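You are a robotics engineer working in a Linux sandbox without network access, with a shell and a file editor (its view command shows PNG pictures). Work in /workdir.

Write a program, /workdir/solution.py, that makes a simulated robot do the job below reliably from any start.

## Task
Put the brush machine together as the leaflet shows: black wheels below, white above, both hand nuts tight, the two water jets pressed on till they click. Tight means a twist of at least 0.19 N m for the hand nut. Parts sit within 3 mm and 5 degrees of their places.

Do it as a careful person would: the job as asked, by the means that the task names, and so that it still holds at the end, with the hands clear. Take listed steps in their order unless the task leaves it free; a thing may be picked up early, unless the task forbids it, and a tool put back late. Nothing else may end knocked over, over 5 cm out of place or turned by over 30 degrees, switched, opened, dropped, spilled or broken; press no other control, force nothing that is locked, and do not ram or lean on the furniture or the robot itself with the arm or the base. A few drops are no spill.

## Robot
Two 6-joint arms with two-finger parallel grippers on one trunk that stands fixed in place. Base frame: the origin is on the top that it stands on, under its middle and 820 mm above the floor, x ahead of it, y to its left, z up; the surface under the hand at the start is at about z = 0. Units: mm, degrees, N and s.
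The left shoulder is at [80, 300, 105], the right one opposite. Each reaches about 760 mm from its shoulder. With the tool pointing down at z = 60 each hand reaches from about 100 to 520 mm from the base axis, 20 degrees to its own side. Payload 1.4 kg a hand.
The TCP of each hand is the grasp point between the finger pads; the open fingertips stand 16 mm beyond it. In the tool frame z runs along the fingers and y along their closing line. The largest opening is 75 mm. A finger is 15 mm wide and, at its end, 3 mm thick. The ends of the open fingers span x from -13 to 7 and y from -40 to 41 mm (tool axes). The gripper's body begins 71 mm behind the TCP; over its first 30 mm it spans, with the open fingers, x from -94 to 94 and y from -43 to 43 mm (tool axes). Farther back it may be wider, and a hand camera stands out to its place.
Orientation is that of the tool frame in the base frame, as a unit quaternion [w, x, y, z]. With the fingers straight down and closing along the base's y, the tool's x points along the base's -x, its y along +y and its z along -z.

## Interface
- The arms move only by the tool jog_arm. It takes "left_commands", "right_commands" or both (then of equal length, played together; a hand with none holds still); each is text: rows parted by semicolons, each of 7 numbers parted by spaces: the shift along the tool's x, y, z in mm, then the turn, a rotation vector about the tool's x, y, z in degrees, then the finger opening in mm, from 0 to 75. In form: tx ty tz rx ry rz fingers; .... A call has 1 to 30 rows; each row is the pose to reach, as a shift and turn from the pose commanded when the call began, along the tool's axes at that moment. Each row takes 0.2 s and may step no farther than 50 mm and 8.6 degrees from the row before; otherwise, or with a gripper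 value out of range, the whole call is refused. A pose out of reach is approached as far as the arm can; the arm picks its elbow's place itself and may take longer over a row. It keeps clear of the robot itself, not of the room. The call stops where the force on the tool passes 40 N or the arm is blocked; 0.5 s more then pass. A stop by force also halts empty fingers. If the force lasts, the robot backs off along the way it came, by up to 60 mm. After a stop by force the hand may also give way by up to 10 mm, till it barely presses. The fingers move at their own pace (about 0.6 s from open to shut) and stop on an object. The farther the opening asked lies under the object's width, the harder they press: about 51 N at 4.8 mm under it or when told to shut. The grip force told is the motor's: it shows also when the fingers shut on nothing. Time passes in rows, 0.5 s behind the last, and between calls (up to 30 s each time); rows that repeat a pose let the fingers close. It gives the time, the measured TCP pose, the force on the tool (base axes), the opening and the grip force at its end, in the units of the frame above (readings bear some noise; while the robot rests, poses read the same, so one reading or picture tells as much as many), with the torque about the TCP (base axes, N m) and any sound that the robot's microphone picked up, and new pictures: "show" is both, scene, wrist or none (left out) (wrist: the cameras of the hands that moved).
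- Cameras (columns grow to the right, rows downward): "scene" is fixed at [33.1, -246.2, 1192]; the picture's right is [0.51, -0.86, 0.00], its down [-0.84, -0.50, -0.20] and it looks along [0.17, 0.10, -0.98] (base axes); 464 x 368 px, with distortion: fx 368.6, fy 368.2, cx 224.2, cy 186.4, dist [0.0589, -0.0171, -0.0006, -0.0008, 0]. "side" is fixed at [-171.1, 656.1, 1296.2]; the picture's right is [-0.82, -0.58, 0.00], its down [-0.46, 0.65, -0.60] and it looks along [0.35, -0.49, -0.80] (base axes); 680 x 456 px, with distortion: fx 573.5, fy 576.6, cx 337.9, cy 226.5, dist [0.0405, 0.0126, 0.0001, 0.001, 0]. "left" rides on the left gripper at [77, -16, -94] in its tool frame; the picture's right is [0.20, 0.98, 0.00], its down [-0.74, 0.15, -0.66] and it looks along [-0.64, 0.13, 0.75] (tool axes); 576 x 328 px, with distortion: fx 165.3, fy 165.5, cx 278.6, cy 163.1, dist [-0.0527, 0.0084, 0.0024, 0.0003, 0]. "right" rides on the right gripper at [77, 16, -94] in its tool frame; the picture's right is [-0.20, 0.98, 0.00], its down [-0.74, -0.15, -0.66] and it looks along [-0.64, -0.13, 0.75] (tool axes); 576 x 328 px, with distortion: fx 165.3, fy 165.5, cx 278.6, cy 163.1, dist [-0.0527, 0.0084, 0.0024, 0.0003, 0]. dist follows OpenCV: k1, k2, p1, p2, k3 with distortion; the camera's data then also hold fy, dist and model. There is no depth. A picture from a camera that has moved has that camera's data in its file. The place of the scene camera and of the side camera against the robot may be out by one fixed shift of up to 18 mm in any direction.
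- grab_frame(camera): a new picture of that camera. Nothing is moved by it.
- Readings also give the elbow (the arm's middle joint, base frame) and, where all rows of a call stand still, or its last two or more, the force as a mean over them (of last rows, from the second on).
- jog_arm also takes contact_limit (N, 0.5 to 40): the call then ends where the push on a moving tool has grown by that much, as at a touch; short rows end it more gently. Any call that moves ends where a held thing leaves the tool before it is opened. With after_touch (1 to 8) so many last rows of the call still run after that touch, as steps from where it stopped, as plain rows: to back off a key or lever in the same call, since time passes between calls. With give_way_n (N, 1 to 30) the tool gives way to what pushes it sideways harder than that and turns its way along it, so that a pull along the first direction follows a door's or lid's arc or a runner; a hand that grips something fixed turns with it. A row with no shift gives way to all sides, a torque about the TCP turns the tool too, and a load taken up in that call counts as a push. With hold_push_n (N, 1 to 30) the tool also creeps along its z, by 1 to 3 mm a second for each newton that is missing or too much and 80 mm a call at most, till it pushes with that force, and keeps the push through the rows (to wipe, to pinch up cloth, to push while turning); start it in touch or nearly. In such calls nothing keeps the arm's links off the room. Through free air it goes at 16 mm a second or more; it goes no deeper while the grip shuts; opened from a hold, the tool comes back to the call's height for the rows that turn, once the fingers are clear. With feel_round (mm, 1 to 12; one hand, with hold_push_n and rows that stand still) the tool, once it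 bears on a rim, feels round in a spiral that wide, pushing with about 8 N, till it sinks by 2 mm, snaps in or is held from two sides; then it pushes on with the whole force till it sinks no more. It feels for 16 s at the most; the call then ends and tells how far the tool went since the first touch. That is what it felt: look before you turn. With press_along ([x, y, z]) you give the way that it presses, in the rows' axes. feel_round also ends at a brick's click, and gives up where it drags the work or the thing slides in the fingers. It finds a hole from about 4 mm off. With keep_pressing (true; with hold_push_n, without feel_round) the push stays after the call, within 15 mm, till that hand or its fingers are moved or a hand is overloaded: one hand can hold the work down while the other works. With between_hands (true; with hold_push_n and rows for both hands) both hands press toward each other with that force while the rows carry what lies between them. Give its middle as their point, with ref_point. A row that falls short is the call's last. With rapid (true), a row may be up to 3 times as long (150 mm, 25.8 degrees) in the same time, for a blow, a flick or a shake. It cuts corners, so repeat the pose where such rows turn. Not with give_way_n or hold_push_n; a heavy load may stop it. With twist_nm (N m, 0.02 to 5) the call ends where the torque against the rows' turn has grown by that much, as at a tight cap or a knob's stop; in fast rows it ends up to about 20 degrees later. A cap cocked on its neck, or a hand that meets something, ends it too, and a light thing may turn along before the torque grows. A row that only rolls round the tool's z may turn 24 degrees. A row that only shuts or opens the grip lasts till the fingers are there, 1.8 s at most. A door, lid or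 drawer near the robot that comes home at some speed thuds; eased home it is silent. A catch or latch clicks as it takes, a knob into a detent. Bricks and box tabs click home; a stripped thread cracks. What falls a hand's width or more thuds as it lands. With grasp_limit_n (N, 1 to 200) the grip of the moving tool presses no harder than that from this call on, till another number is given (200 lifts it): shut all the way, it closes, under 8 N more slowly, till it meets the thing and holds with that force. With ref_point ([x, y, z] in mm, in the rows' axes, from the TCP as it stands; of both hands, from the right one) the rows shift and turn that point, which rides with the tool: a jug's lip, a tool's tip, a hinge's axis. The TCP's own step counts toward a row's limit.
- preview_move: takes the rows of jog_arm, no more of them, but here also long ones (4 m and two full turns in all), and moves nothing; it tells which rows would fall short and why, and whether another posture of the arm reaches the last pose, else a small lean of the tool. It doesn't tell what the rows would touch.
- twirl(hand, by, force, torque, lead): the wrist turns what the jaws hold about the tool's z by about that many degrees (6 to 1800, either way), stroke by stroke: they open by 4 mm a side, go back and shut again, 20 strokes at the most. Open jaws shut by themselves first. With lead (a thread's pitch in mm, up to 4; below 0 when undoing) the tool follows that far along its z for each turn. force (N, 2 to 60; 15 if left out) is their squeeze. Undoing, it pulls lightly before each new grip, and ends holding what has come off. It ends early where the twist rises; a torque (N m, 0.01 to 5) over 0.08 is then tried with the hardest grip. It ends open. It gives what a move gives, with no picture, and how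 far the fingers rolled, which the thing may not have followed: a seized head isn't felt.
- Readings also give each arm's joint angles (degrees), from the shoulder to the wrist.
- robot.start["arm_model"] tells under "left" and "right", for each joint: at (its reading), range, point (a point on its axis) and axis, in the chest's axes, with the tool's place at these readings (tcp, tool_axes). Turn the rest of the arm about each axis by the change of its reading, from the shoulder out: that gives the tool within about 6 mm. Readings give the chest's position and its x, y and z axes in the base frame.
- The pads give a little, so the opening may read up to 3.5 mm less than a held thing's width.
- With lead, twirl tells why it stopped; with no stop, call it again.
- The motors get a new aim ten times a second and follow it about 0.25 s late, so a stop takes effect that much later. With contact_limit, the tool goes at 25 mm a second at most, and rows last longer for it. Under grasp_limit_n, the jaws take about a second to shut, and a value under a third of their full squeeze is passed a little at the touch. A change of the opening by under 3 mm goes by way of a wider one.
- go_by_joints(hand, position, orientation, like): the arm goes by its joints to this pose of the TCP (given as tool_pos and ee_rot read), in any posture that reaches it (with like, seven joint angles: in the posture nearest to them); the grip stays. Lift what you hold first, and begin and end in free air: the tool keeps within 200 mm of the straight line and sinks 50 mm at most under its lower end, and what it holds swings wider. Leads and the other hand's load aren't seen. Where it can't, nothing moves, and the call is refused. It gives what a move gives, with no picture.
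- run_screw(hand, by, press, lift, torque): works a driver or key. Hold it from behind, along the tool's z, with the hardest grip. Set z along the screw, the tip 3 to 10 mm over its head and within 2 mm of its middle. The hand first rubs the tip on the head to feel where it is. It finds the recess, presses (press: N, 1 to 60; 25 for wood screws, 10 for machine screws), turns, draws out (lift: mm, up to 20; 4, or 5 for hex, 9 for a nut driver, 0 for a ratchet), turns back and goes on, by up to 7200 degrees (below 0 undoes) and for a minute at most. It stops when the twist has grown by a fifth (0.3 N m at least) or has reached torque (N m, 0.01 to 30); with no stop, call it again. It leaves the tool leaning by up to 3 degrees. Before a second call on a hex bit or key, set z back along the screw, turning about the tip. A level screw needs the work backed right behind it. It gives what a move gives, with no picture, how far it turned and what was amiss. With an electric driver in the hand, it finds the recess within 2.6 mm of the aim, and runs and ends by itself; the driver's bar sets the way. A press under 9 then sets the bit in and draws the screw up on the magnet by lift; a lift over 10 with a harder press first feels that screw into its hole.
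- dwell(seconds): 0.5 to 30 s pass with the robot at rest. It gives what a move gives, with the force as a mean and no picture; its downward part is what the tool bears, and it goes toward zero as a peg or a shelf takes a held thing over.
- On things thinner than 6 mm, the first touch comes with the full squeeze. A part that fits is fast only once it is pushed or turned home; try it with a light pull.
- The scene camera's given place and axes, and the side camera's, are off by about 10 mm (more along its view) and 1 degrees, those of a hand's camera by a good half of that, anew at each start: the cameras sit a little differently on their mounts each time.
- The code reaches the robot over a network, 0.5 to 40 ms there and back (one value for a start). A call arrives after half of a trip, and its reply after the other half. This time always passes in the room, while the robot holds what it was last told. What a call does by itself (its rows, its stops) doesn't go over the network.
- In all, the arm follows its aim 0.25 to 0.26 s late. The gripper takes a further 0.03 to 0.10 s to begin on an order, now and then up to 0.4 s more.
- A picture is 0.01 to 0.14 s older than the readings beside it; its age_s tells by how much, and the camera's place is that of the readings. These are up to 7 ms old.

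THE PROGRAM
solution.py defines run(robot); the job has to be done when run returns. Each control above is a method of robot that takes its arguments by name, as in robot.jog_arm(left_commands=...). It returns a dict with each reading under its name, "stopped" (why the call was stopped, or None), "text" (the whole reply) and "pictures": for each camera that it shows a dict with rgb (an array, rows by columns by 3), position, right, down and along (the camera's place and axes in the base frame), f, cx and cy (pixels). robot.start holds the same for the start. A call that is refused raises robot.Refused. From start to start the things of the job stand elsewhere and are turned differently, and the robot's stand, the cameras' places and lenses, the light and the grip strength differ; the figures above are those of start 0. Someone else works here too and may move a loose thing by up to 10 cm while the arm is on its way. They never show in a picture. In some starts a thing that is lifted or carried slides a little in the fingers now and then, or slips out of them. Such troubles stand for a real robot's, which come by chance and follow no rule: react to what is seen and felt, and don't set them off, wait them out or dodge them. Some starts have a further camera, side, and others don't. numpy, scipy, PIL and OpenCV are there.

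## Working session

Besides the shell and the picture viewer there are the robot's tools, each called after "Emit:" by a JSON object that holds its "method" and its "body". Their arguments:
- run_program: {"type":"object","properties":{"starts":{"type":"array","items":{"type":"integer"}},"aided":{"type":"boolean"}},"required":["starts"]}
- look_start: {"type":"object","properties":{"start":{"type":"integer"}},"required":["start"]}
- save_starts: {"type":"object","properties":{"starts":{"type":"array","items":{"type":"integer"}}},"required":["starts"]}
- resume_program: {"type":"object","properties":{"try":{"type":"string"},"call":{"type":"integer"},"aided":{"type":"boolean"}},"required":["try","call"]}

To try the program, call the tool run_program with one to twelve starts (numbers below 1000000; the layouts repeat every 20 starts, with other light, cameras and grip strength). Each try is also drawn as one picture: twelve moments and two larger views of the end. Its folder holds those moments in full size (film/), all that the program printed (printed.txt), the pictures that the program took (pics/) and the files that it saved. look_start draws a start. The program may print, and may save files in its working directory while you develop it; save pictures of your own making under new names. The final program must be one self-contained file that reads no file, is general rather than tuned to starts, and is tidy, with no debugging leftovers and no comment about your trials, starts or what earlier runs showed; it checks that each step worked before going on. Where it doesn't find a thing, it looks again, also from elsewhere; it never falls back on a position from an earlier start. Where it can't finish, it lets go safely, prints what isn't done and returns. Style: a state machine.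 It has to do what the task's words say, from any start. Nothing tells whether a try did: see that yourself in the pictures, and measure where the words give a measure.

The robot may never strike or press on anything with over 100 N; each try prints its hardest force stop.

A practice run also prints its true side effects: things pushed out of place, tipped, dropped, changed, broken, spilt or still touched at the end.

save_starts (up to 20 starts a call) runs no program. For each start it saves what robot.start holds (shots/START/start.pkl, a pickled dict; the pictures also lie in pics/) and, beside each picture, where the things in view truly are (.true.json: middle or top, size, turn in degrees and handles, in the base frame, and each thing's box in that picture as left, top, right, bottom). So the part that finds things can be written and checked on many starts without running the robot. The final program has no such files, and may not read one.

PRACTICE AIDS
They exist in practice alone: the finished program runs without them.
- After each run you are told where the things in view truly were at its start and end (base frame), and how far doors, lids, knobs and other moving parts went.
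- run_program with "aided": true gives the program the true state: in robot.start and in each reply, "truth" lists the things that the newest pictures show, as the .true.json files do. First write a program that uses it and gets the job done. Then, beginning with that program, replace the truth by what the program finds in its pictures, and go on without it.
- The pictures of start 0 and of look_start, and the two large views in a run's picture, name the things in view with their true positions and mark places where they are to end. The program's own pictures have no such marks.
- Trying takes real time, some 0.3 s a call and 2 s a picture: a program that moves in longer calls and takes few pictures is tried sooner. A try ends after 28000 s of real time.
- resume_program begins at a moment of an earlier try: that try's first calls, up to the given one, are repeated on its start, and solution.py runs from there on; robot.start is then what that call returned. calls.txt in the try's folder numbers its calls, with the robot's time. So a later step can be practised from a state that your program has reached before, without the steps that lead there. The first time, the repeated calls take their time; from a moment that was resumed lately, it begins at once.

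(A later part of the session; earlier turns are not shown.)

```bash
cd /workdir; ls -la . src tmp runs | head -120; cat src/a_head.py src/b_vision.py
```

```text
.:
total 104
drwxr-xr-x  8 agent agent 4096 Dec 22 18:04 .
drwxr-xr-x 22 root  root  4096 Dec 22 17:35 ..
-rw-r--r--  1 agent agent 1987 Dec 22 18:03 armerr.py
-rw-r--r--  1 agent agent 2050 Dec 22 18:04 armerr2.py
-rw-r--r--  1 agent agent 2062 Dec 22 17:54 ba0.py
-rw-r--r--  1 agent agent 2302 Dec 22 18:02 ba_dims.py
-rw-r--r--  1 agent agent 2289 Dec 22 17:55 dev.py
-rw-r--r--  1 agent agent 2002 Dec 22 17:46 exp1.py
-rw-r--r--  1 agent agent  753 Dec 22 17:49 exp2.py
-rw-r--r--  1 agent agent 1940 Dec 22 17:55 exp3.py
-rw-r--r--  1 agent agent 3049 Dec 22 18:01 fit_fingers.py
-rw-r--r--  1 agent agent 1523 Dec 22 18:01 init_cams.py
-rw-r--r--  1 agent agent 1814 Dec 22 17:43 kin.py
-rw-r--r--  1 agent agent 4759 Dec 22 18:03 models.py
-rw-r--r--  1 agent agent 2269 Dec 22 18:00 off.py
drwxr-xr-x  2 agent agent 4096 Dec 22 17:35 pics
drwxr-xr-x  8 agent agent 4096 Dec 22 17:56 runs
drwxr-xr-x 20 agent agent 4096 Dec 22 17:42 shots
-rw-r--r--  1 agent agent  473 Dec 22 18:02 show_cams.py
-rw-r--r--  1 agent agent 6043 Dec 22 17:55 solution.py
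drwxr-xr-x  2 agent agent 4096 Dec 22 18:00 src
drwxr-xr-x  3 agent agent 4096 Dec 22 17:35 start0
drwxr-xr-x  2 agent agent 4096 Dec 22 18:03 tmp
-rw-r--r--  1 agent agent 2124 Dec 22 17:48 tools.py

runs:
total 32
drwxr-xr-x 8 agent agent 4096 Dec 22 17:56 .
drwxr-xr-x 8 agent agent 4096 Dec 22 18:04 ..
drwxr-xr-x 4 agent agent 4096 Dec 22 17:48 002_start0
drwxr-xr-x 4 agent agent 4096 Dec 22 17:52 003_start0
drwxr-xr-x 4 agent agent 4096 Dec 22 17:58 004_start1
drwxr-xr-x 4 agent agent 4096 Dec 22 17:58 004_start10
drwxr-xr-x 4 agent agent 4096 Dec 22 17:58 004_start14
drwxr-xr-x 4 agent agent 4096 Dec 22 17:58 004_start4

src:
total 28
drwxr-xr-x 2 agent agent  4096 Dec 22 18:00 .
drwxr-xr-x 8 agent agent  4096 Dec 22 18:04 ..
-rw-r--r-- 1 agent agent  1866 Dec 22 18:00 a_head.py
-rw-r--r-- 1 agent agent 13392 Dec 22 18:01 b_vision.py

tmp:
total 63760
drwxr-xr-x 2 agent agent     4096 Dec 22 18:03 .
drwxr-xr-x 8 agent agent     4096 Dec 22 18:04 ..
-rw-r--r-- 1 agent agent  2398056 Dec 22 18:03 a.png
-rw-r--r-- 1 agent agent    26019 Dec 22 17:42 all.txt
-rw-r--r-- 1 agent agent  1568009 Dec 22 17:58 b.png
-rw-r--r-- 1 agent agent 61265084 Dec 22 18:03 cams.pkl
-rw-r--r-- 1 agent agent     1586 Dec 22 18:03 dims.pkl
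-rw-r--r-- 1 agent agent     5705 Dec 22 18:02 o.txt
import itertools
from collections import namedtuple

import cv2
import numpy as np
from scipy.spatial import ConvexHull
from scipy.spatial.transform import Rotation

# ---------------------------------------------------------------------------
# Poses (4 x 4 matrices; mm and degrees)
# ---------------------------------------------------------------------------


def pose(shift=(0, 0, 0), turn=(0, 0, 0)):
    """The pose with this origin, turned by this rotation vector."""
    matrix = np.eye(4)
    matrix[:3, :3] = cv2.Rodrigues(np.radians(np.array(turn, float)))[0]
    matrix[:3, 3] = shift
    return matrix


def inverse(matrix):
    result = np.eye(4)
    result[:3, :3] = matrix[:3, :3].T
    result[:3, 3] = -matrix[:3, :3].T @ matrix[:3, 3]
    return result


def apply(matrix, points):
    return np.asarray(points, float) @ matrix[:3, :3].T + matrix[:3, 3]


def turn_of(matrix):
    return np.degrees(Rotation.from_matrix(matrix[:3, :3]).as_rotvec())


def yaw_of(matrix):
    return np.degrees(np.arctan2(matrix[1, 0] - matrix[0, 1], matrix[0, 0] + matrix[1, 1]))


def tilt_of(matrix):
    return np.degrees(np.arccos(np.clip(matrix[2, 2], -1, 1)))


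def upright(position, yaw=0.0):
    return pose(position, (0, 0, yaw))


def nudged(matrix, step):
    """The pose shifted by step[:3] and turned about its origin by step[3:], in the outer axes."""
    result = pose(turn=step[3:6]) @ matrix
    result[:3, 3] = matrix[:3, 3] + step[:3]
    return result


def shifted(matrix, x=0.0, y=0.0, z=0.0):
    return pose((x, y, z)) @ matrix


def gap(target, source):
    """The step that nudges source onto target."""
    return np.r_[target[:3, 3] - source[:3, 3], turn_of(target @ inverse(source))]


def norm(vector):
    return float(np.linalg.norm(vector))


def wrap(angle, period=360.0):
    return (angle + period / 2) % period - period / 2


# ---------------------------------------------------------------------------
# Seeing: shapes made of convex bodies, fitted to the edges in a picture
# ---------------------------------------------------------------------------

# What falls off across a body's outline, as weights on red, green and blue.
CONTRAST = {
    "teal": (-1.0, 0.5, 0.5),
    "metal": (1.0, -0.5, -0.5),
    "red": (0.9, -0.9, 0.0),
    "yellow": (0.5, 0.3, -0.8),
    "orange": (0.7, 0.0, -0.7),
    "blue": (-0.8, 0.0, 0.8),
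    "dark": (-0.33, -0.34, -0.33),
    "light": (0.33, 0.34, 0.33),
    "any": (0.0, 0.0, 0.0),
}


class Body:
    """The hull of some points, grown by a rounding radius. With no contrast it only hides."""

    def __init__(self, points, contrast=None, weight=1.0, rounding=0.0, solid=True):
        self.points = np.array(points, float)
        self.contrast, self.weight, self.rounding = contrast, weight, rounding
        self.centre = self.points.mean(0)
        self.radius = np.linalg.norm(self.points - self.centre, axis=1).max() + rounding
        self.solid = solid
        self.planes = None

    def hides(self, eye, points, margin):
        """Which points lie behind the body, or within the margin of its shadow."""
        hidden = np.zeros(len(points), bool)
        rays, offset = points - eye, self.centre - eye
        along = np.clip(rays @ offset / (rays ** 2).sum(1), 0, 1)
        near = np.linalg.norm(rays * along[:, None] - offset, axis=1) < self.radius + margin
        if not (self.solid and near.any()):
            return hidden
        if self.planes is None:
            self.planes = np.unique(ConvexHull(self.points).equations.round(5), axis=0)
        rate = rays[near] @ self.planes[:, :3].T + 1e-9
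        depth = self.planes[:, :3] @ eye + self.planes[:, 3] - self.rounding
        for grow in (-0.4 - self.rounding / 2, margin):
            cross = (grow - depth) / rate
            enter = np.where(rate < 0, cross, 0).max(1)
            leave = np.where(rate > 0, cross, np.inf).min(1)
            hidden[near] |= (enter < leave) & ((enter if grow < 0 else leave) < 1)
        return hidden


class View:
    """A picture and its lens. Points are given in the camera's own axes."""

    def __init__(self, picture):
        self.rgb = np.asarray(picture["rgb"], np.float32)
        self.size = np.array(self.rgb.shape[1::-1])
        self.focal = np.array([picture["f"], picture.get("fy", picture["f"])], float)
        self.centre = np.array([picture["cx"], picture["cy"]], float)
        self.dist = np.array(picture.get("dist", np.zeros(5)), float)
        self.stated = np.eye(4)
        axes = np.array([picture["right"], picture["down"], picture["along"]], float).T
        self.stated[:3, :3] = Rotation.from_matrix(axes).as_matrix()
        self.stated[:3, 3] = picture["position"]
        self.slopes = {}

    def pixels(self, points):
        flat = np.clip(points[..., :2] / np.maximum(points[..., 2:], 1e-3), -4, 4)
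        x, y = flat[..., 0], flat[..., 1]
        k1, k2, p1, p2, k3 = self.dist
        square = x * x + y * y
        capped = np.minimum(square, 2 * ((self.size / 2 / self.focal) ** 2).sum())
        scale = 1 + capped * (k1 + capped * (k2 + capped * k3))
        bent = np.stack([x * scale + 2 * p1 * x * y + p2 * (square + 2 * x * x),
                         y * scale + 2 * p2 * x * y + p1 * (square + 2 * y * y)], -1)
        return bent * self.focal + self.centre

    def rays(self, pixels):
        lens = np.array([[self.focal[0], 0, self.centre[0]], [0, self.focal[1], self.centre[1]], [0, 0, 1]])
        flat = cv2.undistortPoints(np.array(pixels, float).reshape(-1, 1, 2), lens, self.dist)[:, 0]
        return np.c_[flat, np.ones(len(flat))]

    def holds(self, pixels, border=3):
        return ((pixels >= border) & (pixels <= self.size - 1 - border)).all(-1)

    @staticmethod
    def read(image, pixels, how=cv2.INTER_LINEAR):
        grid = pixels.astype(np.float32)
        return cv2.remap(image, grid[..., 0], grid[..., 1], how, borderMode=cv2.BORDER_REPLICATE)

    def edge_strength(self, pixels, normals, contrast, blur):
        """How sharply the given contrast falls off along the normals, against the local brightness."""
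        if blur not in self.slopes:
            smooth = cv2.GaussianBlur(self.rgb, (0, 0), blur)
            light = cv2.GaussianBlur(self.rgb.mean(2), (0, 0), 6)[..., None] + 50
            gain = np.hypot(blur, 1.0) * 2.5 / 8 / light
            self.slopes[blur] = [cv2.Sobel(smooth, -1, *axis) * gain for axis in ((1, 0), (0, 1))]
        right, down = (self.read(slope, pixels, cv2.INTER_CUBIC) for slope in self.slopes[blur])
        across = right * normals[..., :1] + down * normals[..., 1:]
        along = down * normals[..., :1] - right * normals[..., 1:]
        signed = -(across * contrast).sum(-1) - 0.5 * np.abs((along * contrast).sum(-1))
        unsigned = (np.linalg.norm(across, axis=-1) - 0.5 * np.linalg.norm(along, axis=-1)) / 2
        return np.maximum(np.where(contrast.any(-1), signed, unsigned), 0)


Outline = namedtuple("Outline", "points outward contrast weight body")


def body_outline(view, body, placed, spacing):
    """Evenly spaced points on the body's silhouette, and the way out from each, in its own axes."""
    seen = apply(placed, body.points)
    front = np.flatnonzero(seen[:, 2] > 15)
    if len(front) < 3:
        return np.zeros((0, 3)), np.zeros((0, 3))
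    flat = seen[front, :2] / seen[front, 2:]
    ring = cv2.convexHull(flat.astype(np.float32), returnPoints=False)[:, 0]
    start, end = front[ring], front[np.roll(ring, -1)]
    lengths = np.linalg.norm(view.pixels(seen[end]) - view.pixels(seen[start]), axis=1) + 1e-6
    count = max(int(lengths.sum() / spacing), 10)
    place = np.interp((np.arange(count) + 0.5) * lengths.sum() / count,
                      np.r_[0, np.cumsum(lengths)], np.arange(len(ring) + 1))
    start, end, part = start[place.astype(int)], end[place.astype(int)], place % 1
    part = part * seen[start, 2] / (part * seen[start, 2] + (1 - part) * seen[end, 2])
    side = body.points[end] - body.points[start]
    points = body.points[start] + part[:, None] * side
    outward = np.cross(side, points - inverse(placed)[:3, 3])
    outward /= np.linalg.norm(outward, axis=1, keepdims=True) + 1e-9
    outward *= np.sign(((points - body.centre) * outward).sum(1, keepdims=True))
    return points + body.rounding * outward, outward


def hidden_by(scene, points, margin=1.5):
    """Which points (camera axes) are hidden by any of the scene's (shape, pose) pairs."""
    hidden = np.zeros(len(points), bool)
    for shape, placed in scene:
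        back = inverse(placed)
        local = apply(back, points)
        for body in shape:
            hidden |= body.hides(back[:3, 3], local, margin)
    return hidden


def outline(view, shape, placed, scene=(), spacing=3.0, whole=False):
    """The visible edges of a shape; with whole, also those that fall outside the picture."""
    eye, found = inverse(placed)[:3, 3], []
    for number, body in enumerate(shape):
        if body.contrast:
            points, outward = body_outline(view, body, placed, spacing)
            free = np.ones(len(points), bool)
            for other in shape:
                if other is not body and other.contrast == body.contrast != "any" and body.solid:
                    free &= ~other.hides(eye, eye + 3 * (points + outward - eye), 0)
            ones = np.ones(free.sum())
            found.append((points[free], outward[free], np.outer(ones, CONTRAST[body.contrast]),
                          ones * body.weight, np.full(len(ones), number)))
    edges = Outline(*(np.concatenate(column) for column in zip(*found)))
    seen = apply(placed, edges.points)
    keep = (seen[:, 2] > 15) & (whole | view.holds(view.pixels(seen)))
    keep[keep] = ~hidden_by([(shape, placed), *scene], seen[keep])
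    return Outline(*(column[keep] for column in edges))


def edge_pixels(view, edges, placed):
    """Pixels and outward normals of the edges, for one pose or a stack of poses."""
    axes, origin = np.swapaxes(placed[..., :3, :3], -1, -2), placed[..., None, :3, 3]
    seen = edges.points @ axes + origin
    pixels = view.pixels(seen)
    along = view.pixels(seen + 0.1 * np.cross(edges.outward @ axes, seen / np.maximum(seen[..., 2:], 1))) - pixels
    normals = np.stack([-along[..., 1], along[..., 0]], -1)
    return pixels, normals / (np.linalg.norm(normals, axis=-1, keepdims=True) + 1e-9)


def likeness(strength):
    return strength / (strength + 0.08)


def score_poses(view, edges, poses, blur=1.5, mask=None):
    """For each pose, how well the edges lie on the picture's own (0 to 1), and how much is in sight."""
    scores, shares = [], []
    for chunk in np.array_split(poses, 1 + len(poses) // 400):
        pixels, normals = edge_pixels(view, edges, chunk)
        weight = edges.weight * view.holds(pixels)
        if mask is not None:
            weight = weight * view.read(mask, pixels, cv2.INTER_NEAREST)
        match = likeness(view.edge_strength(pixels, normals, edges.contrast, blur))
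        scores.append((match * weight).sum(1) / (weight.sum(1) + 0.05 * edges.weight.sum()))
        shares.append(weight.sum(1) / edges.weight.sum())
    return np.concatenate(scores), np.concatenate(shares)


def match_edges(view, edges, placed, reach):
    """For each edge point: its pixel, its normal, the way to the best edge near it, and that edge's likeness."""
    pixels, normals = edge_pixels(view, edges, placed)
    steps = np.arange(-np.ceil(4 * reach) - 2, np.ceil(4 * reach) + 3) / 2
    strength = view.edge_strength(pixels[:, None] + steps[:, None] * normals[:, None], normals[:, None],
                                  edges.contrast[:, None], 0.6 if reach < 2.5 else 1.0)
    before, middle, after = strength[:, :-2], strength[:, 1:-1], strength[:, 2:]
    peaks = likeness(middle) * ((middle >= before) & (middle > after))
    best = np.arange(len(pixels)), (peaks * np.exp(-0.5 * (steps[1:-1] / reach) ** 2)).argmax(1)
    bend = np.minimum(before[best] - 2 * middle[best] + after[best], -1e-9)
    way = steps[1:-1][best[1]] + 0.25 * np.clip((before[best] - after[best]) / bend, -1, 1)
    return pixels, normals, way, peaks[best]


Fit = namedtuple("Fit", "values covariance support counts")


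def fit(view, shapes, poses_at, covariance, start=None, scene=(), reaches=(4, 3, 2, 1.5, 1, 1)):
    """Fit values, expected to be zero within the covariance, so that poses_at(values) suits the picture.

    Each shape's outline may also seem a fraction of a pixel too fat or thin. Its support tells which
    share of its visible outline has an edge under it in the end.
    """
    size = len(covariance)
    prior = np.eye(size + len(shapes)) / 0.3 ** 2
    prior[:size, :size] = np.linalg.inv(covariance)
    values = np.r_[np.zeros(size) if start is None else start, np.zeros(len(shapes))]
    support, counts = np.zeros(len(shapes)), np.zeros(len(shapes))
    for round_, reach in enumerate(reaches):
        poses = poses_at(values[:size])
        if round_ % 2 == 0:
            pairs = list(zip(shapes, poses))
            outlines = [outline(view, *pair, [*pairs[:n], *pairs[n + 1:], *scene]) for n, pair in enumerate(pairs)]
        varied = [poses_at(values[:size] + 0.01 * step) for step in np.eye(size)]
        rows = []
        for n, edges in enumerate(outlines):
            counts[n] = edges.weight.sum()
            if not counts[n]:
                continue
            pixels, normals, way, match = match_edges(view, edges, poses[n], reach)
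            moved = np.array([view.pixels(apply(other[n], edges.points)) for other in varied])
            slope = np.zeros((len(way), len(values)))
            slope[:, :size] = ((moved - pixels) * normals).sum(-1).T / 0.01
            slope[:, size + n] = 1
            miss = way - values[size + n]
            support[n] = (edges.weight * np.minimum(match / 0.4, 1) * (np.abs(miss) < 1.2)).sum() / counts[n]
            rows.append((slope, miss, edges.weight * match))
        information = prior
        if rows:
            slope, miss, weight = (np.concatenate(column) for column in zip(*rows))
            step = np.zeros(len(values))
            for _ in range(5):
                trust = weight / (1 + ((miss - slope @ step) / (0.7 * reach)) ** 2) ** 2 / (0.7 * reach) ** 2
                information = prior + slope.T @ (slope * trust[:, None])
                step = np.linalg.solve(information, slope.T @ (trust * miss) - prior @ values)
            values = values + step
    return Fit(values[:size], np.linalg.inv(information)[:size, :size], support, counts)


def spread(*sigmas):
    return np.diag(np.square(np.array(sigmas, float)))


def grid(*axes):
    return np.array(list(itertools.product(*axes)), float)


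def span(half, step):
    return np.arange(-int(half / step), int(half / step) + 1) * float(step)


def ring(radius, z, x=0.0, y=0.0, sides=32, phase=0.0):
    angles = np.radians(phase) + np.arange(sides) * 2 * np.pi / sides
    return np.c_[x + radius * np.cos(angles), y + radius * np.sin(angles), np.full(sides, float(z))]


def lathe(*profile, **where):
    """Points of a body of revolution through the (radius, z) pairs."""
    return np.vstack([ring(radius, z, **where) for radius, z in profile])


def block(xs, ys, zs):
    return grid(xs, ys, zs)
```

```bash
cd /workdir; cat kin.py dev.py tools.py off.py models.py
```

```text
import numpy as np
from scipy.spatial.transform import Rotation as Rot
def rv(v): return Rot.from_rotvec(v).as_matrix()
def vr(R): return Rot.from_matrix(R).as_rotvec()
def q2R(q): return Rot.from_quat([q[1],q[2],q[3],q[0]]).as_matrix()
def R2q(R):
    x,y,z,w=Rot.from_matrix(R).as_quat(); return [w,x,y,z]
DOWN=np.diag([-1.,1,-1])
def Rz(a): return rv([0,0,np.radians(a)])
def Ry(a): return rv([0,np.radians(a),0])
def Rx(a): return rv([np.radians(a),0,0])
def tool(yaw=0,pitch=0,roll=0): return Rz(yaw)@Ry(-pitch)@DOWN@Rz(roll)
class Kin:
    def __init__(s,start,side):
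        m=start['arm_model'][side]; k=[0,1,3,4,5,6]
        c=np.array(start['chest position'])
        s.at=np.array(m['at'])[k]; s.rng=np.array(m['range'])[k]
        s.pt=np.array(m['point'])[k]+c; s.ax=np.array(m['axis'])[k]; s.ax/=np.linalg.norm(s.ax,axis=1)[:,None]
        s.tcp=np.array(m['tcp'])+c; s.R=Rot.from_matrix(np.array(m['tool_axes']).T).as_matrix()
    def fk(s,q,full=False):
        R=np.eye(3); t=np.zeros(3); P=[];A=[]
        for i in range(6):
            P.append(R@s.pt[i]+t); A.append(R@s.ax[i])
            Ri=rv(s.ax[i]*np.radians(q[i]-s.at[i]))
            t=R@(s.pt[i]-Ri@s.pt[i])+t; R=R@Ri
        if full: return R@s.tcp+t,R@s.R,np.array(P),np.array(A)
        return R@s.tcp+t,R@s.R
    def ik(s,p,R,q=None):
        q=s.at.copy() if q is None else np.array(q,float)
        for it in range(60):
            pp,RR,P,A=s.fk(q,True)
            e=np.r_[p-pp,200*vr(R@RR.T)]
            if np.linalg.norm(e)<.02: break
            J=np.vstack([np.cross(A,pp-P).T,200*A.T])
            dq=np.degrees(np.linalg.solve(J.T@J+25*np.eye(6),J.T@e))
            q+=dq*min(1,20/np.abs(dq).max())
        margin=min((q-s.rng[:,0]).min(),(s.rng[:,1]-q).min())
        return q,(margin if np.linalg.norm(e)<.5 else -99)
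import pickle, time
np.set_printoptions(precision=1,suppress=True,linewidth=200)
class Dev:
    def __init__(s,robot):
        s.r=robot; s.last=robot.start; s.log=[]
        s.K={h:Kin(robot.start,h) for h in ('left','right')}
        s.cmd={h:s.pose(h) for h in ('left','right')}
        s.grip={h:75. for h in ('left','right')}
        s.n=0; s.talk=False
    def pose(s,h): return np.array(s.last[h+'_tool_pos'],float),q2R(s.last[h+'_ee_rot'])
    def q(s,h): return np.array(s.last[h+'_joint angles'])[[0,1,3,4,5,6]]
    def rec(s,tag,r,show=False):
        s.n+=1
        s.last={**s.last,**r}
        s.log.append(dict(tag=tag,cmd={h:(c[0].copy(),c[1].copy()) for h,c in s.cmd.items()},**{k:v for k,v in s.last.items() if k not in('pictures','arm_model','truth')},pictures=r.get('pictures'),truth=r.get('truth')))
        if show: print(tag,r['text'])
        return r
    def err(s,h):
        p,R=s.pose(h); return np.r_[p-s.cmd[h][0],np.degrees(vr(R@s.cmd[h][1].T))]
    def joints(s,h,p,R):
        r=s.r.go_by_joints(hand=h,position=[float(x) for x in p],orientation=[float(x) for x in R2q(R)])
        s.cmd[h]=(np.array(p,float),R); return s.rec('joints',r)
    def move(s,h,p=None,R=None,grip=None,step=40,astep=7,hold=0,tag='move',verbose=False,**kw):
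        p0,R0=s.cmd[h]; p=p0 if p is None else np.array(p,float); R=R0 if R is None else R
        if grip is not None: s.grip[h]=grip
        dp=R0.T@(p-p0); w=np.degrees(vr(R0.T@R))
        n=int(max(1,np.ceil(np.linalg.norm(dp)/step),np.ceil(np.linalg.norm(w)/astep))); n=min(n,30-hold)
        fr=[(i+1)/n for i in range(n)]+[1]*hold
        rows='; '.join(' '.join('%.3f'%x for x in np.r_[dp*f,w*f,s.grip[h]]) for f in fr)
        r=s.r.jog_arm(**{h+'_commands':rows},**kw)
        s.cmd[h]=(p,R); s.rec(tag,r,verbose)
        if r['stopped']: s.cmd[h]=s.pose(h); print(tag,r['stopped'])
        if s.talk: print(s.n,tag,h,'t',r['clock'],'at',s.pose(h)[0],'err',s.err(h),'F',np.array(r[h+'_ft_force']),'T',r[h+'_wrist_torque'],'w',r[h+'_grip_width'],r[h+'_finger_force'],'stop',r['stopped'])
        return r
    def snap(s,c,tag='snap'):
        r=s.r.grab_frame(camera=c); s.rec(tag,r); return r
    def dump(s,name='log.pkl'): pickle.dump(dict(start={k:v for k,v in s.r.start.items()},log=s.log),open(name,'wb'))
import pickle, json, numpy as np, cv2, os, glob
STARTS=[0,1,2,3,4,5,7,8,9,10,11,12,13,14,15,17,18,19]
def load(s): return pickle.load(open(f'/workdir/shots/{s}/start.pkl','rb'))
def truth(s):
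    out={}
    allt=[]
    for c in ['scene','side','left','right']:
        p=f'/workdir/shots/{s}/pics/000_{c}.true.json'
        if os.path.exists(p):
            for t in json.load(open(p))['things']:
                k=(t['name'],tuple(t['centre']))
                if k not in out: out[k]=t
    return list(out.values())
def save(name,rgb,scale=1):
    if scale!=1: rgb=cv2.resize(rgb,None,fx=scale,fy=scale,interpolation=cv2.INTER_CUBIC)
    cv2.imwrite('/workdir/tmp/'+name,rgb[...,::-1])
def camK(c): return np.array([[c['f'],0,c['cx']],[0,c['fy'],c['cy']],[0,0,1.]])
def camR(c): return np.array([c['right'],c['down'],c['along']],float).T
def ray(c,uv):
    x=cv2.undistortPoints(np.array([[uv]],float),camK(c),np.array(c['dist'],float))[0,0]
    d=camR(c)@np.r_[x,1]; return np.array(c['position'],float),d/np.linalg.norm(d)
def tri(*obs):
    A=np.zeros((3,3));b=np.zeros(3)
    for c,uv in obs:
        o,d=ray(c,uv); M=np.eye(3)-np.outer(d,d); A+=M;b+=M@o
    return np.linalg.solve(A,b)
def onz(c,uv,z):
    o,d=ray(c,uv); return o+d*(z-o[2])/d[2]
def runlog(n):
    d=sorted(glob.glob(f'/workdir/runs/{n}*'))[0]
    return pickle.load(open(d+'/log.pkl','rb'))
def pics(L):
    return [(i,e['tag'],c,p) for i,e in enumerate(L['log']) if e.get('pictures') for c,p in e['pictures'].items()]
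def sheet(name,items,cols=2,scale=1,crop=None,flip=True):
    ims=[]
    for t,im in items:
        if crop: im=im[crop[1]:crop[3],crop[0]:crop[2]]
        if flip: im=im[::-1,::-1]
        im=cv2.resize(np.ascontiguousarray(im),None,fx=scale,fy=scale,interpolation=cv2.INTER_CUBIC)
        cv2.putText(im,str(t),(3,14),0,.5,(255,0,255),1); ims.append(im)
    h=max(i.shape[0] for i in ims); w=max(i.shape[1] for i in ims)
    ims=[np.pad(i,((0,h-i.shape[0]),(0,w-i.shape[1]),(0,0))) for i in ims]
    while len(ims)%cols: ims.append(ims[0]*0)
    save(name,np.vstack([np.hstack(ims[i:i+cols]) for i in range(0,len(ims),cols)]))
import sys
from tools import *
exec(open('/workdir/src/a_head.py').read()); exec(open('/workdir/src/b_vision.py').read())
np.set_printoptions(precision=2,suppress=True,linewidth=200)
def reading(e,h):
    q=e[h+'_ee_rot']; T=np.eye(4); T[:3,:3]=Rotation.from_quat([q[1],q[2],q[3],q[0]]).as_matrix(); T[:3,3]=e[h+'_tool_pos']; return T
def overlay(view,pairs,scene=(),scale=3,crop=None,gamma=1,flip=True):
    im=(255*(view.rgb/255)**gamma).astype(np.uint8); im=cv2.resize(im,None,fx=scale,fy=scale,interpolation=cv2.INTER_CUBIC)
    for n,(s,T) in enumerate(pairs):
        if not any(b.contrast for b in s): continue
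        e=outline(view,s,T,[*pairs[:n],*pairs[n+1:],*scene])
        if not len(e.points): continue
        px,nr,way,m=match_edges(view,e,T,1)
        for p,w,mm in zip(px,way,m):
            cv2.circle(im,tuple(np.round(((p+.5)*scale-.5)*4).astype(int)),5,(0,255,0) if abs(w)<1.2 and mm>.25 else (255,0,255),-1,cv2.LINE_AA,2)
    if crop: im=im[int(crop[1]*scale):int(crop[3]*scale),int(crop[0]*scale):int(crop[2]*scale)]
    return np.ascontiguousarray(im[::-1,::-1]) if flip else im
class Meas:
    """edge measurement whose points follow the shape's dimensions"""
    def __init__(s,view,shape,T,scene,reach):
        s.e=outline(view,shape,T,scene); s.view=view; s.ok=len(s.e.points)>0
        if not s.ok: return
        s.px,s.nr,s.way,s.m=match_edges(view,s.e,T,reach); s.w=s.e.weight*s.m
        s.idx=[]
        for b in np.unique(s.e.body):
            k=np.flatnonzero(s.e.body==b); B=shape[b]; core=s.e.points[k]-B.rounding*s.e.outward[k]
            seen=apply(T,B.points); fr=np.flatnonzero(seen[:,2]>15)
            r=fr[cv2.convexHull((seen[fr,:2]/seen[fr,2:]).astype(np.float32),returnPoints=False)[:,0]]; r2=np.roll(r,-1)
            A=B.points[r]; D=B.points[r2]-A
            t=np.clip(((core[:,None]-A)*D).sum(-1)/((D*D).sum(-1)+1e-12),0,1); j=np.linalg.norm(A+t[...,None]*D-core[:,None],axis=-1).argmin(1)
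            s.idx.append((b,k,r[j],r2[j],t[np.arange(len(k)),j][:,None]))
    def res(s,shape,T):
        P=np.zeros_like(s.e.points)
        for b,k,i,j,t in s.idx:
            B=shape[b]; P[k]=B.points[i]*(1-t)+B.points[j]*t+B.rounding*s.e.outward[k]
        return s.way-((s.view.pixels(apply(T,P))-s.px)*s.nr).sum(1)
from off import *
D0=dict(
 bot=13,top=83,mx=355.5,xf=-85,xb=85,hy=140,rho=4,sy=75,col_r=11,col_h=18,sh_r=6,step=107,tip_r=5,
 nx=-77,ny=30,hex_r=10.5,hex_h=9,pin_r=4,pin_h=24,
 px0=66,px1=82,py0=111,py1=125,ph=50,
 w_r=37,w_z0=1,w_z1=23,hub_r=17,bore_r=6.5,
 sp_r=14,sp_bore=7,d_r=22.5,d_bore=7,
 j_r=8.8,j_z=17,j_r2=3.5,j_r0=8.8,
 n_R=15,n_r=5,n_z0=7,n_z1=21,n_core=15.5,
 s_x=40,s_y=22,s_h=18,b_x=36,b_y=18,
 g_y=120,g_z=106,g_t=3,
 p_x=56,p_y=122,p_hole=12.5,p_f=1.5,f_x=42,f_y=24,f_h=8,p_in=2)
def finger(sg):
    f=lambda P:np.array(P,float)*[1,sg,1]
    kink=[(3.6,.9,-10.4),(3.6,6.6,-10.4),(-29.3,0,-10.4),(-19.6,4,-10.4)]
    tip=[(3.6,0,15.2),(3.6,2.3,15.2),(1.1,0,16),(1.1,1.8,16),(-8.6,0,15.8),(-8.6,1.8,15.8)]
    root=[(3.6,4.5,-50),(3.6,23.1,-50),(-60,0,-49.2),(-60,8,-49.2)]
    return [Body(f(tip+kink),'dark',2),Body(f(kink+root),'dark'),Body(f(root+[(4,4,-72),(4,24,-72),(-90,0,-72),(-90,24,-72)]))]
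FING=[finger(1),finger(-1)]
RAIL=[Body(block((-95,5),(-62,62),(-135,-62)))]
def hand(C,w): return [(FING[0],C@pose((0,w/2,0))),(FING[1],C@pose((0,-w/2,0))),(RAIL,C)]
def flat(P,c,w=1): return Body(P,c,w,solid=False)
def machine(d):
    r=d['rho']; H=213-d['top']
    B=[Body(block(np.linspace(d['xf']+r,d['xb']-r,8),np.linspace(-d['hy']+r,d['hy']-r,12),(-r,-d['top']+d['bot']+r)),'teal',1,r)]
    for sg in (1,-1):
        w=dict(y=sg*d['sy'])
        B+=[Body(lathe((d['col_r'],0),(d['col_r'],d['col_h']-1),(d['col_r']-1,d['col_h']),**w),'any',.5),Body(lathe((d['sh_r'],d['col_h']),(d['sh_r'],d['step']),**w),'any',.5),Body(lathe((d['tip_r'],d['step']),(d['tip_r'],H-1),(d['tip_r']-1,H),**w),'any',1)]
        w=dict(x=d['nx'],y=sg*d['ny'])
        B+=[Body(lathe((d['hex_r'],0),(d['hex_r'],d['hex_h']),sides=6,**w),'orange',1.5),Body(lathe((d['pin_r'],d['hex_h']),(d['pin_r'],d['pin_h']-.8),(d['pin_r']-.8,d['pin_h']),**w),'orange',1.5)]
        B+=[Body(block((d['px0'],d['px1']),(sg*d['py0'],sg*d['py1']),(0,d['ph'])),'any',1)]
    return B
def wheel(d,black):
    return [Body(lathe((d['w_r'],d['w_z0']),(d['w_r'],d['w_z1'])),'dark' if black else 'any',.7),Body(lathe((d['hub_r'],d['w_z1']),(d['hub_r'],33.9))),flat(ring(d['hub_r'],34),'light',1),flat(ring(d['bore_r'],34),'dark',2)]
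def spacer(d): return [Body(lathe((d['sp_r']-.7,.7),(d['sp_r']-.7,13.3)),'red',1.5,.7),flat(ring(d['sp_bore'],14),'dark',.5)]
def disc(d): return [Body(lathe((d['d_r'],0),(d['d_r'],9))),flat(ring(d['d_r'],9),'any',1),flat(ring(d['d_bore'],9),'any',.5)]
def jet(d): return [Body(lathe((d['j_r0'],0),(d['j_r'],d['j_z']),(d['j_r2'],30)),'orange',1.5)]
def nut(d):
    B=[Body(lathe((d['n_core'],d['n_z0']),(d['n_core'],d['n_z1']),sides=12),'blue',1.5)]
    for k in range(6):
        a=np.radians(60*k); c,s=np.cos(a),np.sin(a)
        B.append(Body(np.vstack([lathe((d['n_r'],d['n_z0']),(d['n_r'],d['n_z1']),x=d['n_R']*c,y=d['n_R']*s,sides=16),lathe((10,d['n_z0']),(10,d['n_z1']),x=4*c,y=4*s,sides=16)]),'blue',1.5))
    return B
def sole(d): return [Body(block((-d['s_x']+1.5,d['s_x']-1.5),(-d['s_y']+1.5,d['s_y']-1.5),(1.5,d['s_h']-1.5)),'yellow',1,1.5),Body(block((-d['b_x'],d['b_x']),(-d['b_y'],d['b_y']),(d['s_h'],36)),'red',.5)]
def guard(d): return [Body(block((-d['g_t'],d['g_t']),np.linspace(-d['g_y'],d['g_y'],13),(d['g_z'],115)),'dark'),Body(block((-1.5,1.5),np.linspace(-d['g_y'],d['g_y'],13),(0,114)),'blue',1,solid=False)]
def pan(d):
    ys=np.linspace(-d['p_y'],d['p_y'],13)
    B=[Body(block((-d['p_x'],d['p_x']),ys,(0,17)),'any',1,solid=False),flat(block((-d['p_x']+d['p_in'],d['p_x']-d['p_in']),ys*(1-d['p_in']/122),(17,)),'dark',.7)]
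    B+=[flat(ring(d['p_hole'],d['p_f'],y=sg*d['sy']),'any',1.5) for sg in (1,-1)]
    B+=[flat(block((-d['f_x'],d['f_x']),(-d['f_y'],d['f_y']),(d['f_h'],)),'light',.7)]
    B+=[Body(block((sg*d['p_x'],sg*(d['p_x']-2)),(-d['p_y'],d['p_y']),(0,17))) for sg in (1,-1)]+[Body(block((-d['p_x'],d['p_x']),(sg*d['p_y'],sg*(d['p_y']-2)),(0,17))) for sg in (1,-1)]
    return B
MAKE={'brush machine base':machine,'splash pan':pan,'sole brush':sole,'splash guard':guard,'black brush wheel':lambda d:wheel(d,1),'white brush wheel':lambda d:wheel(d,0),'spacer ring':spacer,'clamp disc':disc,'hand nut':nut,'water jet':jet}
def place(t,d):
    if t['name'].startswith('brush m'): return upright((d['mx'],t['centre'][1],d['top']),t['yaw']+90)
    return upright((*t['centre'][:2],12),t['yaw']+(0 if t['name']=='hand nut' else 90))
MOUNT={(1,'left'):[-7.91,3.62,11.39,-0.35,0.19,0.47],(1,'right'):[5.36,-0.51,-9.69,0.42,-0.55,-0.16],(4,'left'):[-0.45,0.9,-2.5,-0.68,0.23,0.44],(4,'right'):[3.53,3.26,-0.43,-0.28,-0.01,0.29],(10,'left'):[-7.21,4.09,5.31,-0.85,0.07,0.2],(10,'right'):[-0.46,0.71,-4.81,-0.25,0.19,-0.16],(14,'left'):[7.6,-1.95,-5.71,0.25,-0.03,-0.12],(14,'right'):[-0.6,-1.49,4.18,-0.48,-0.36,0.51]}
```

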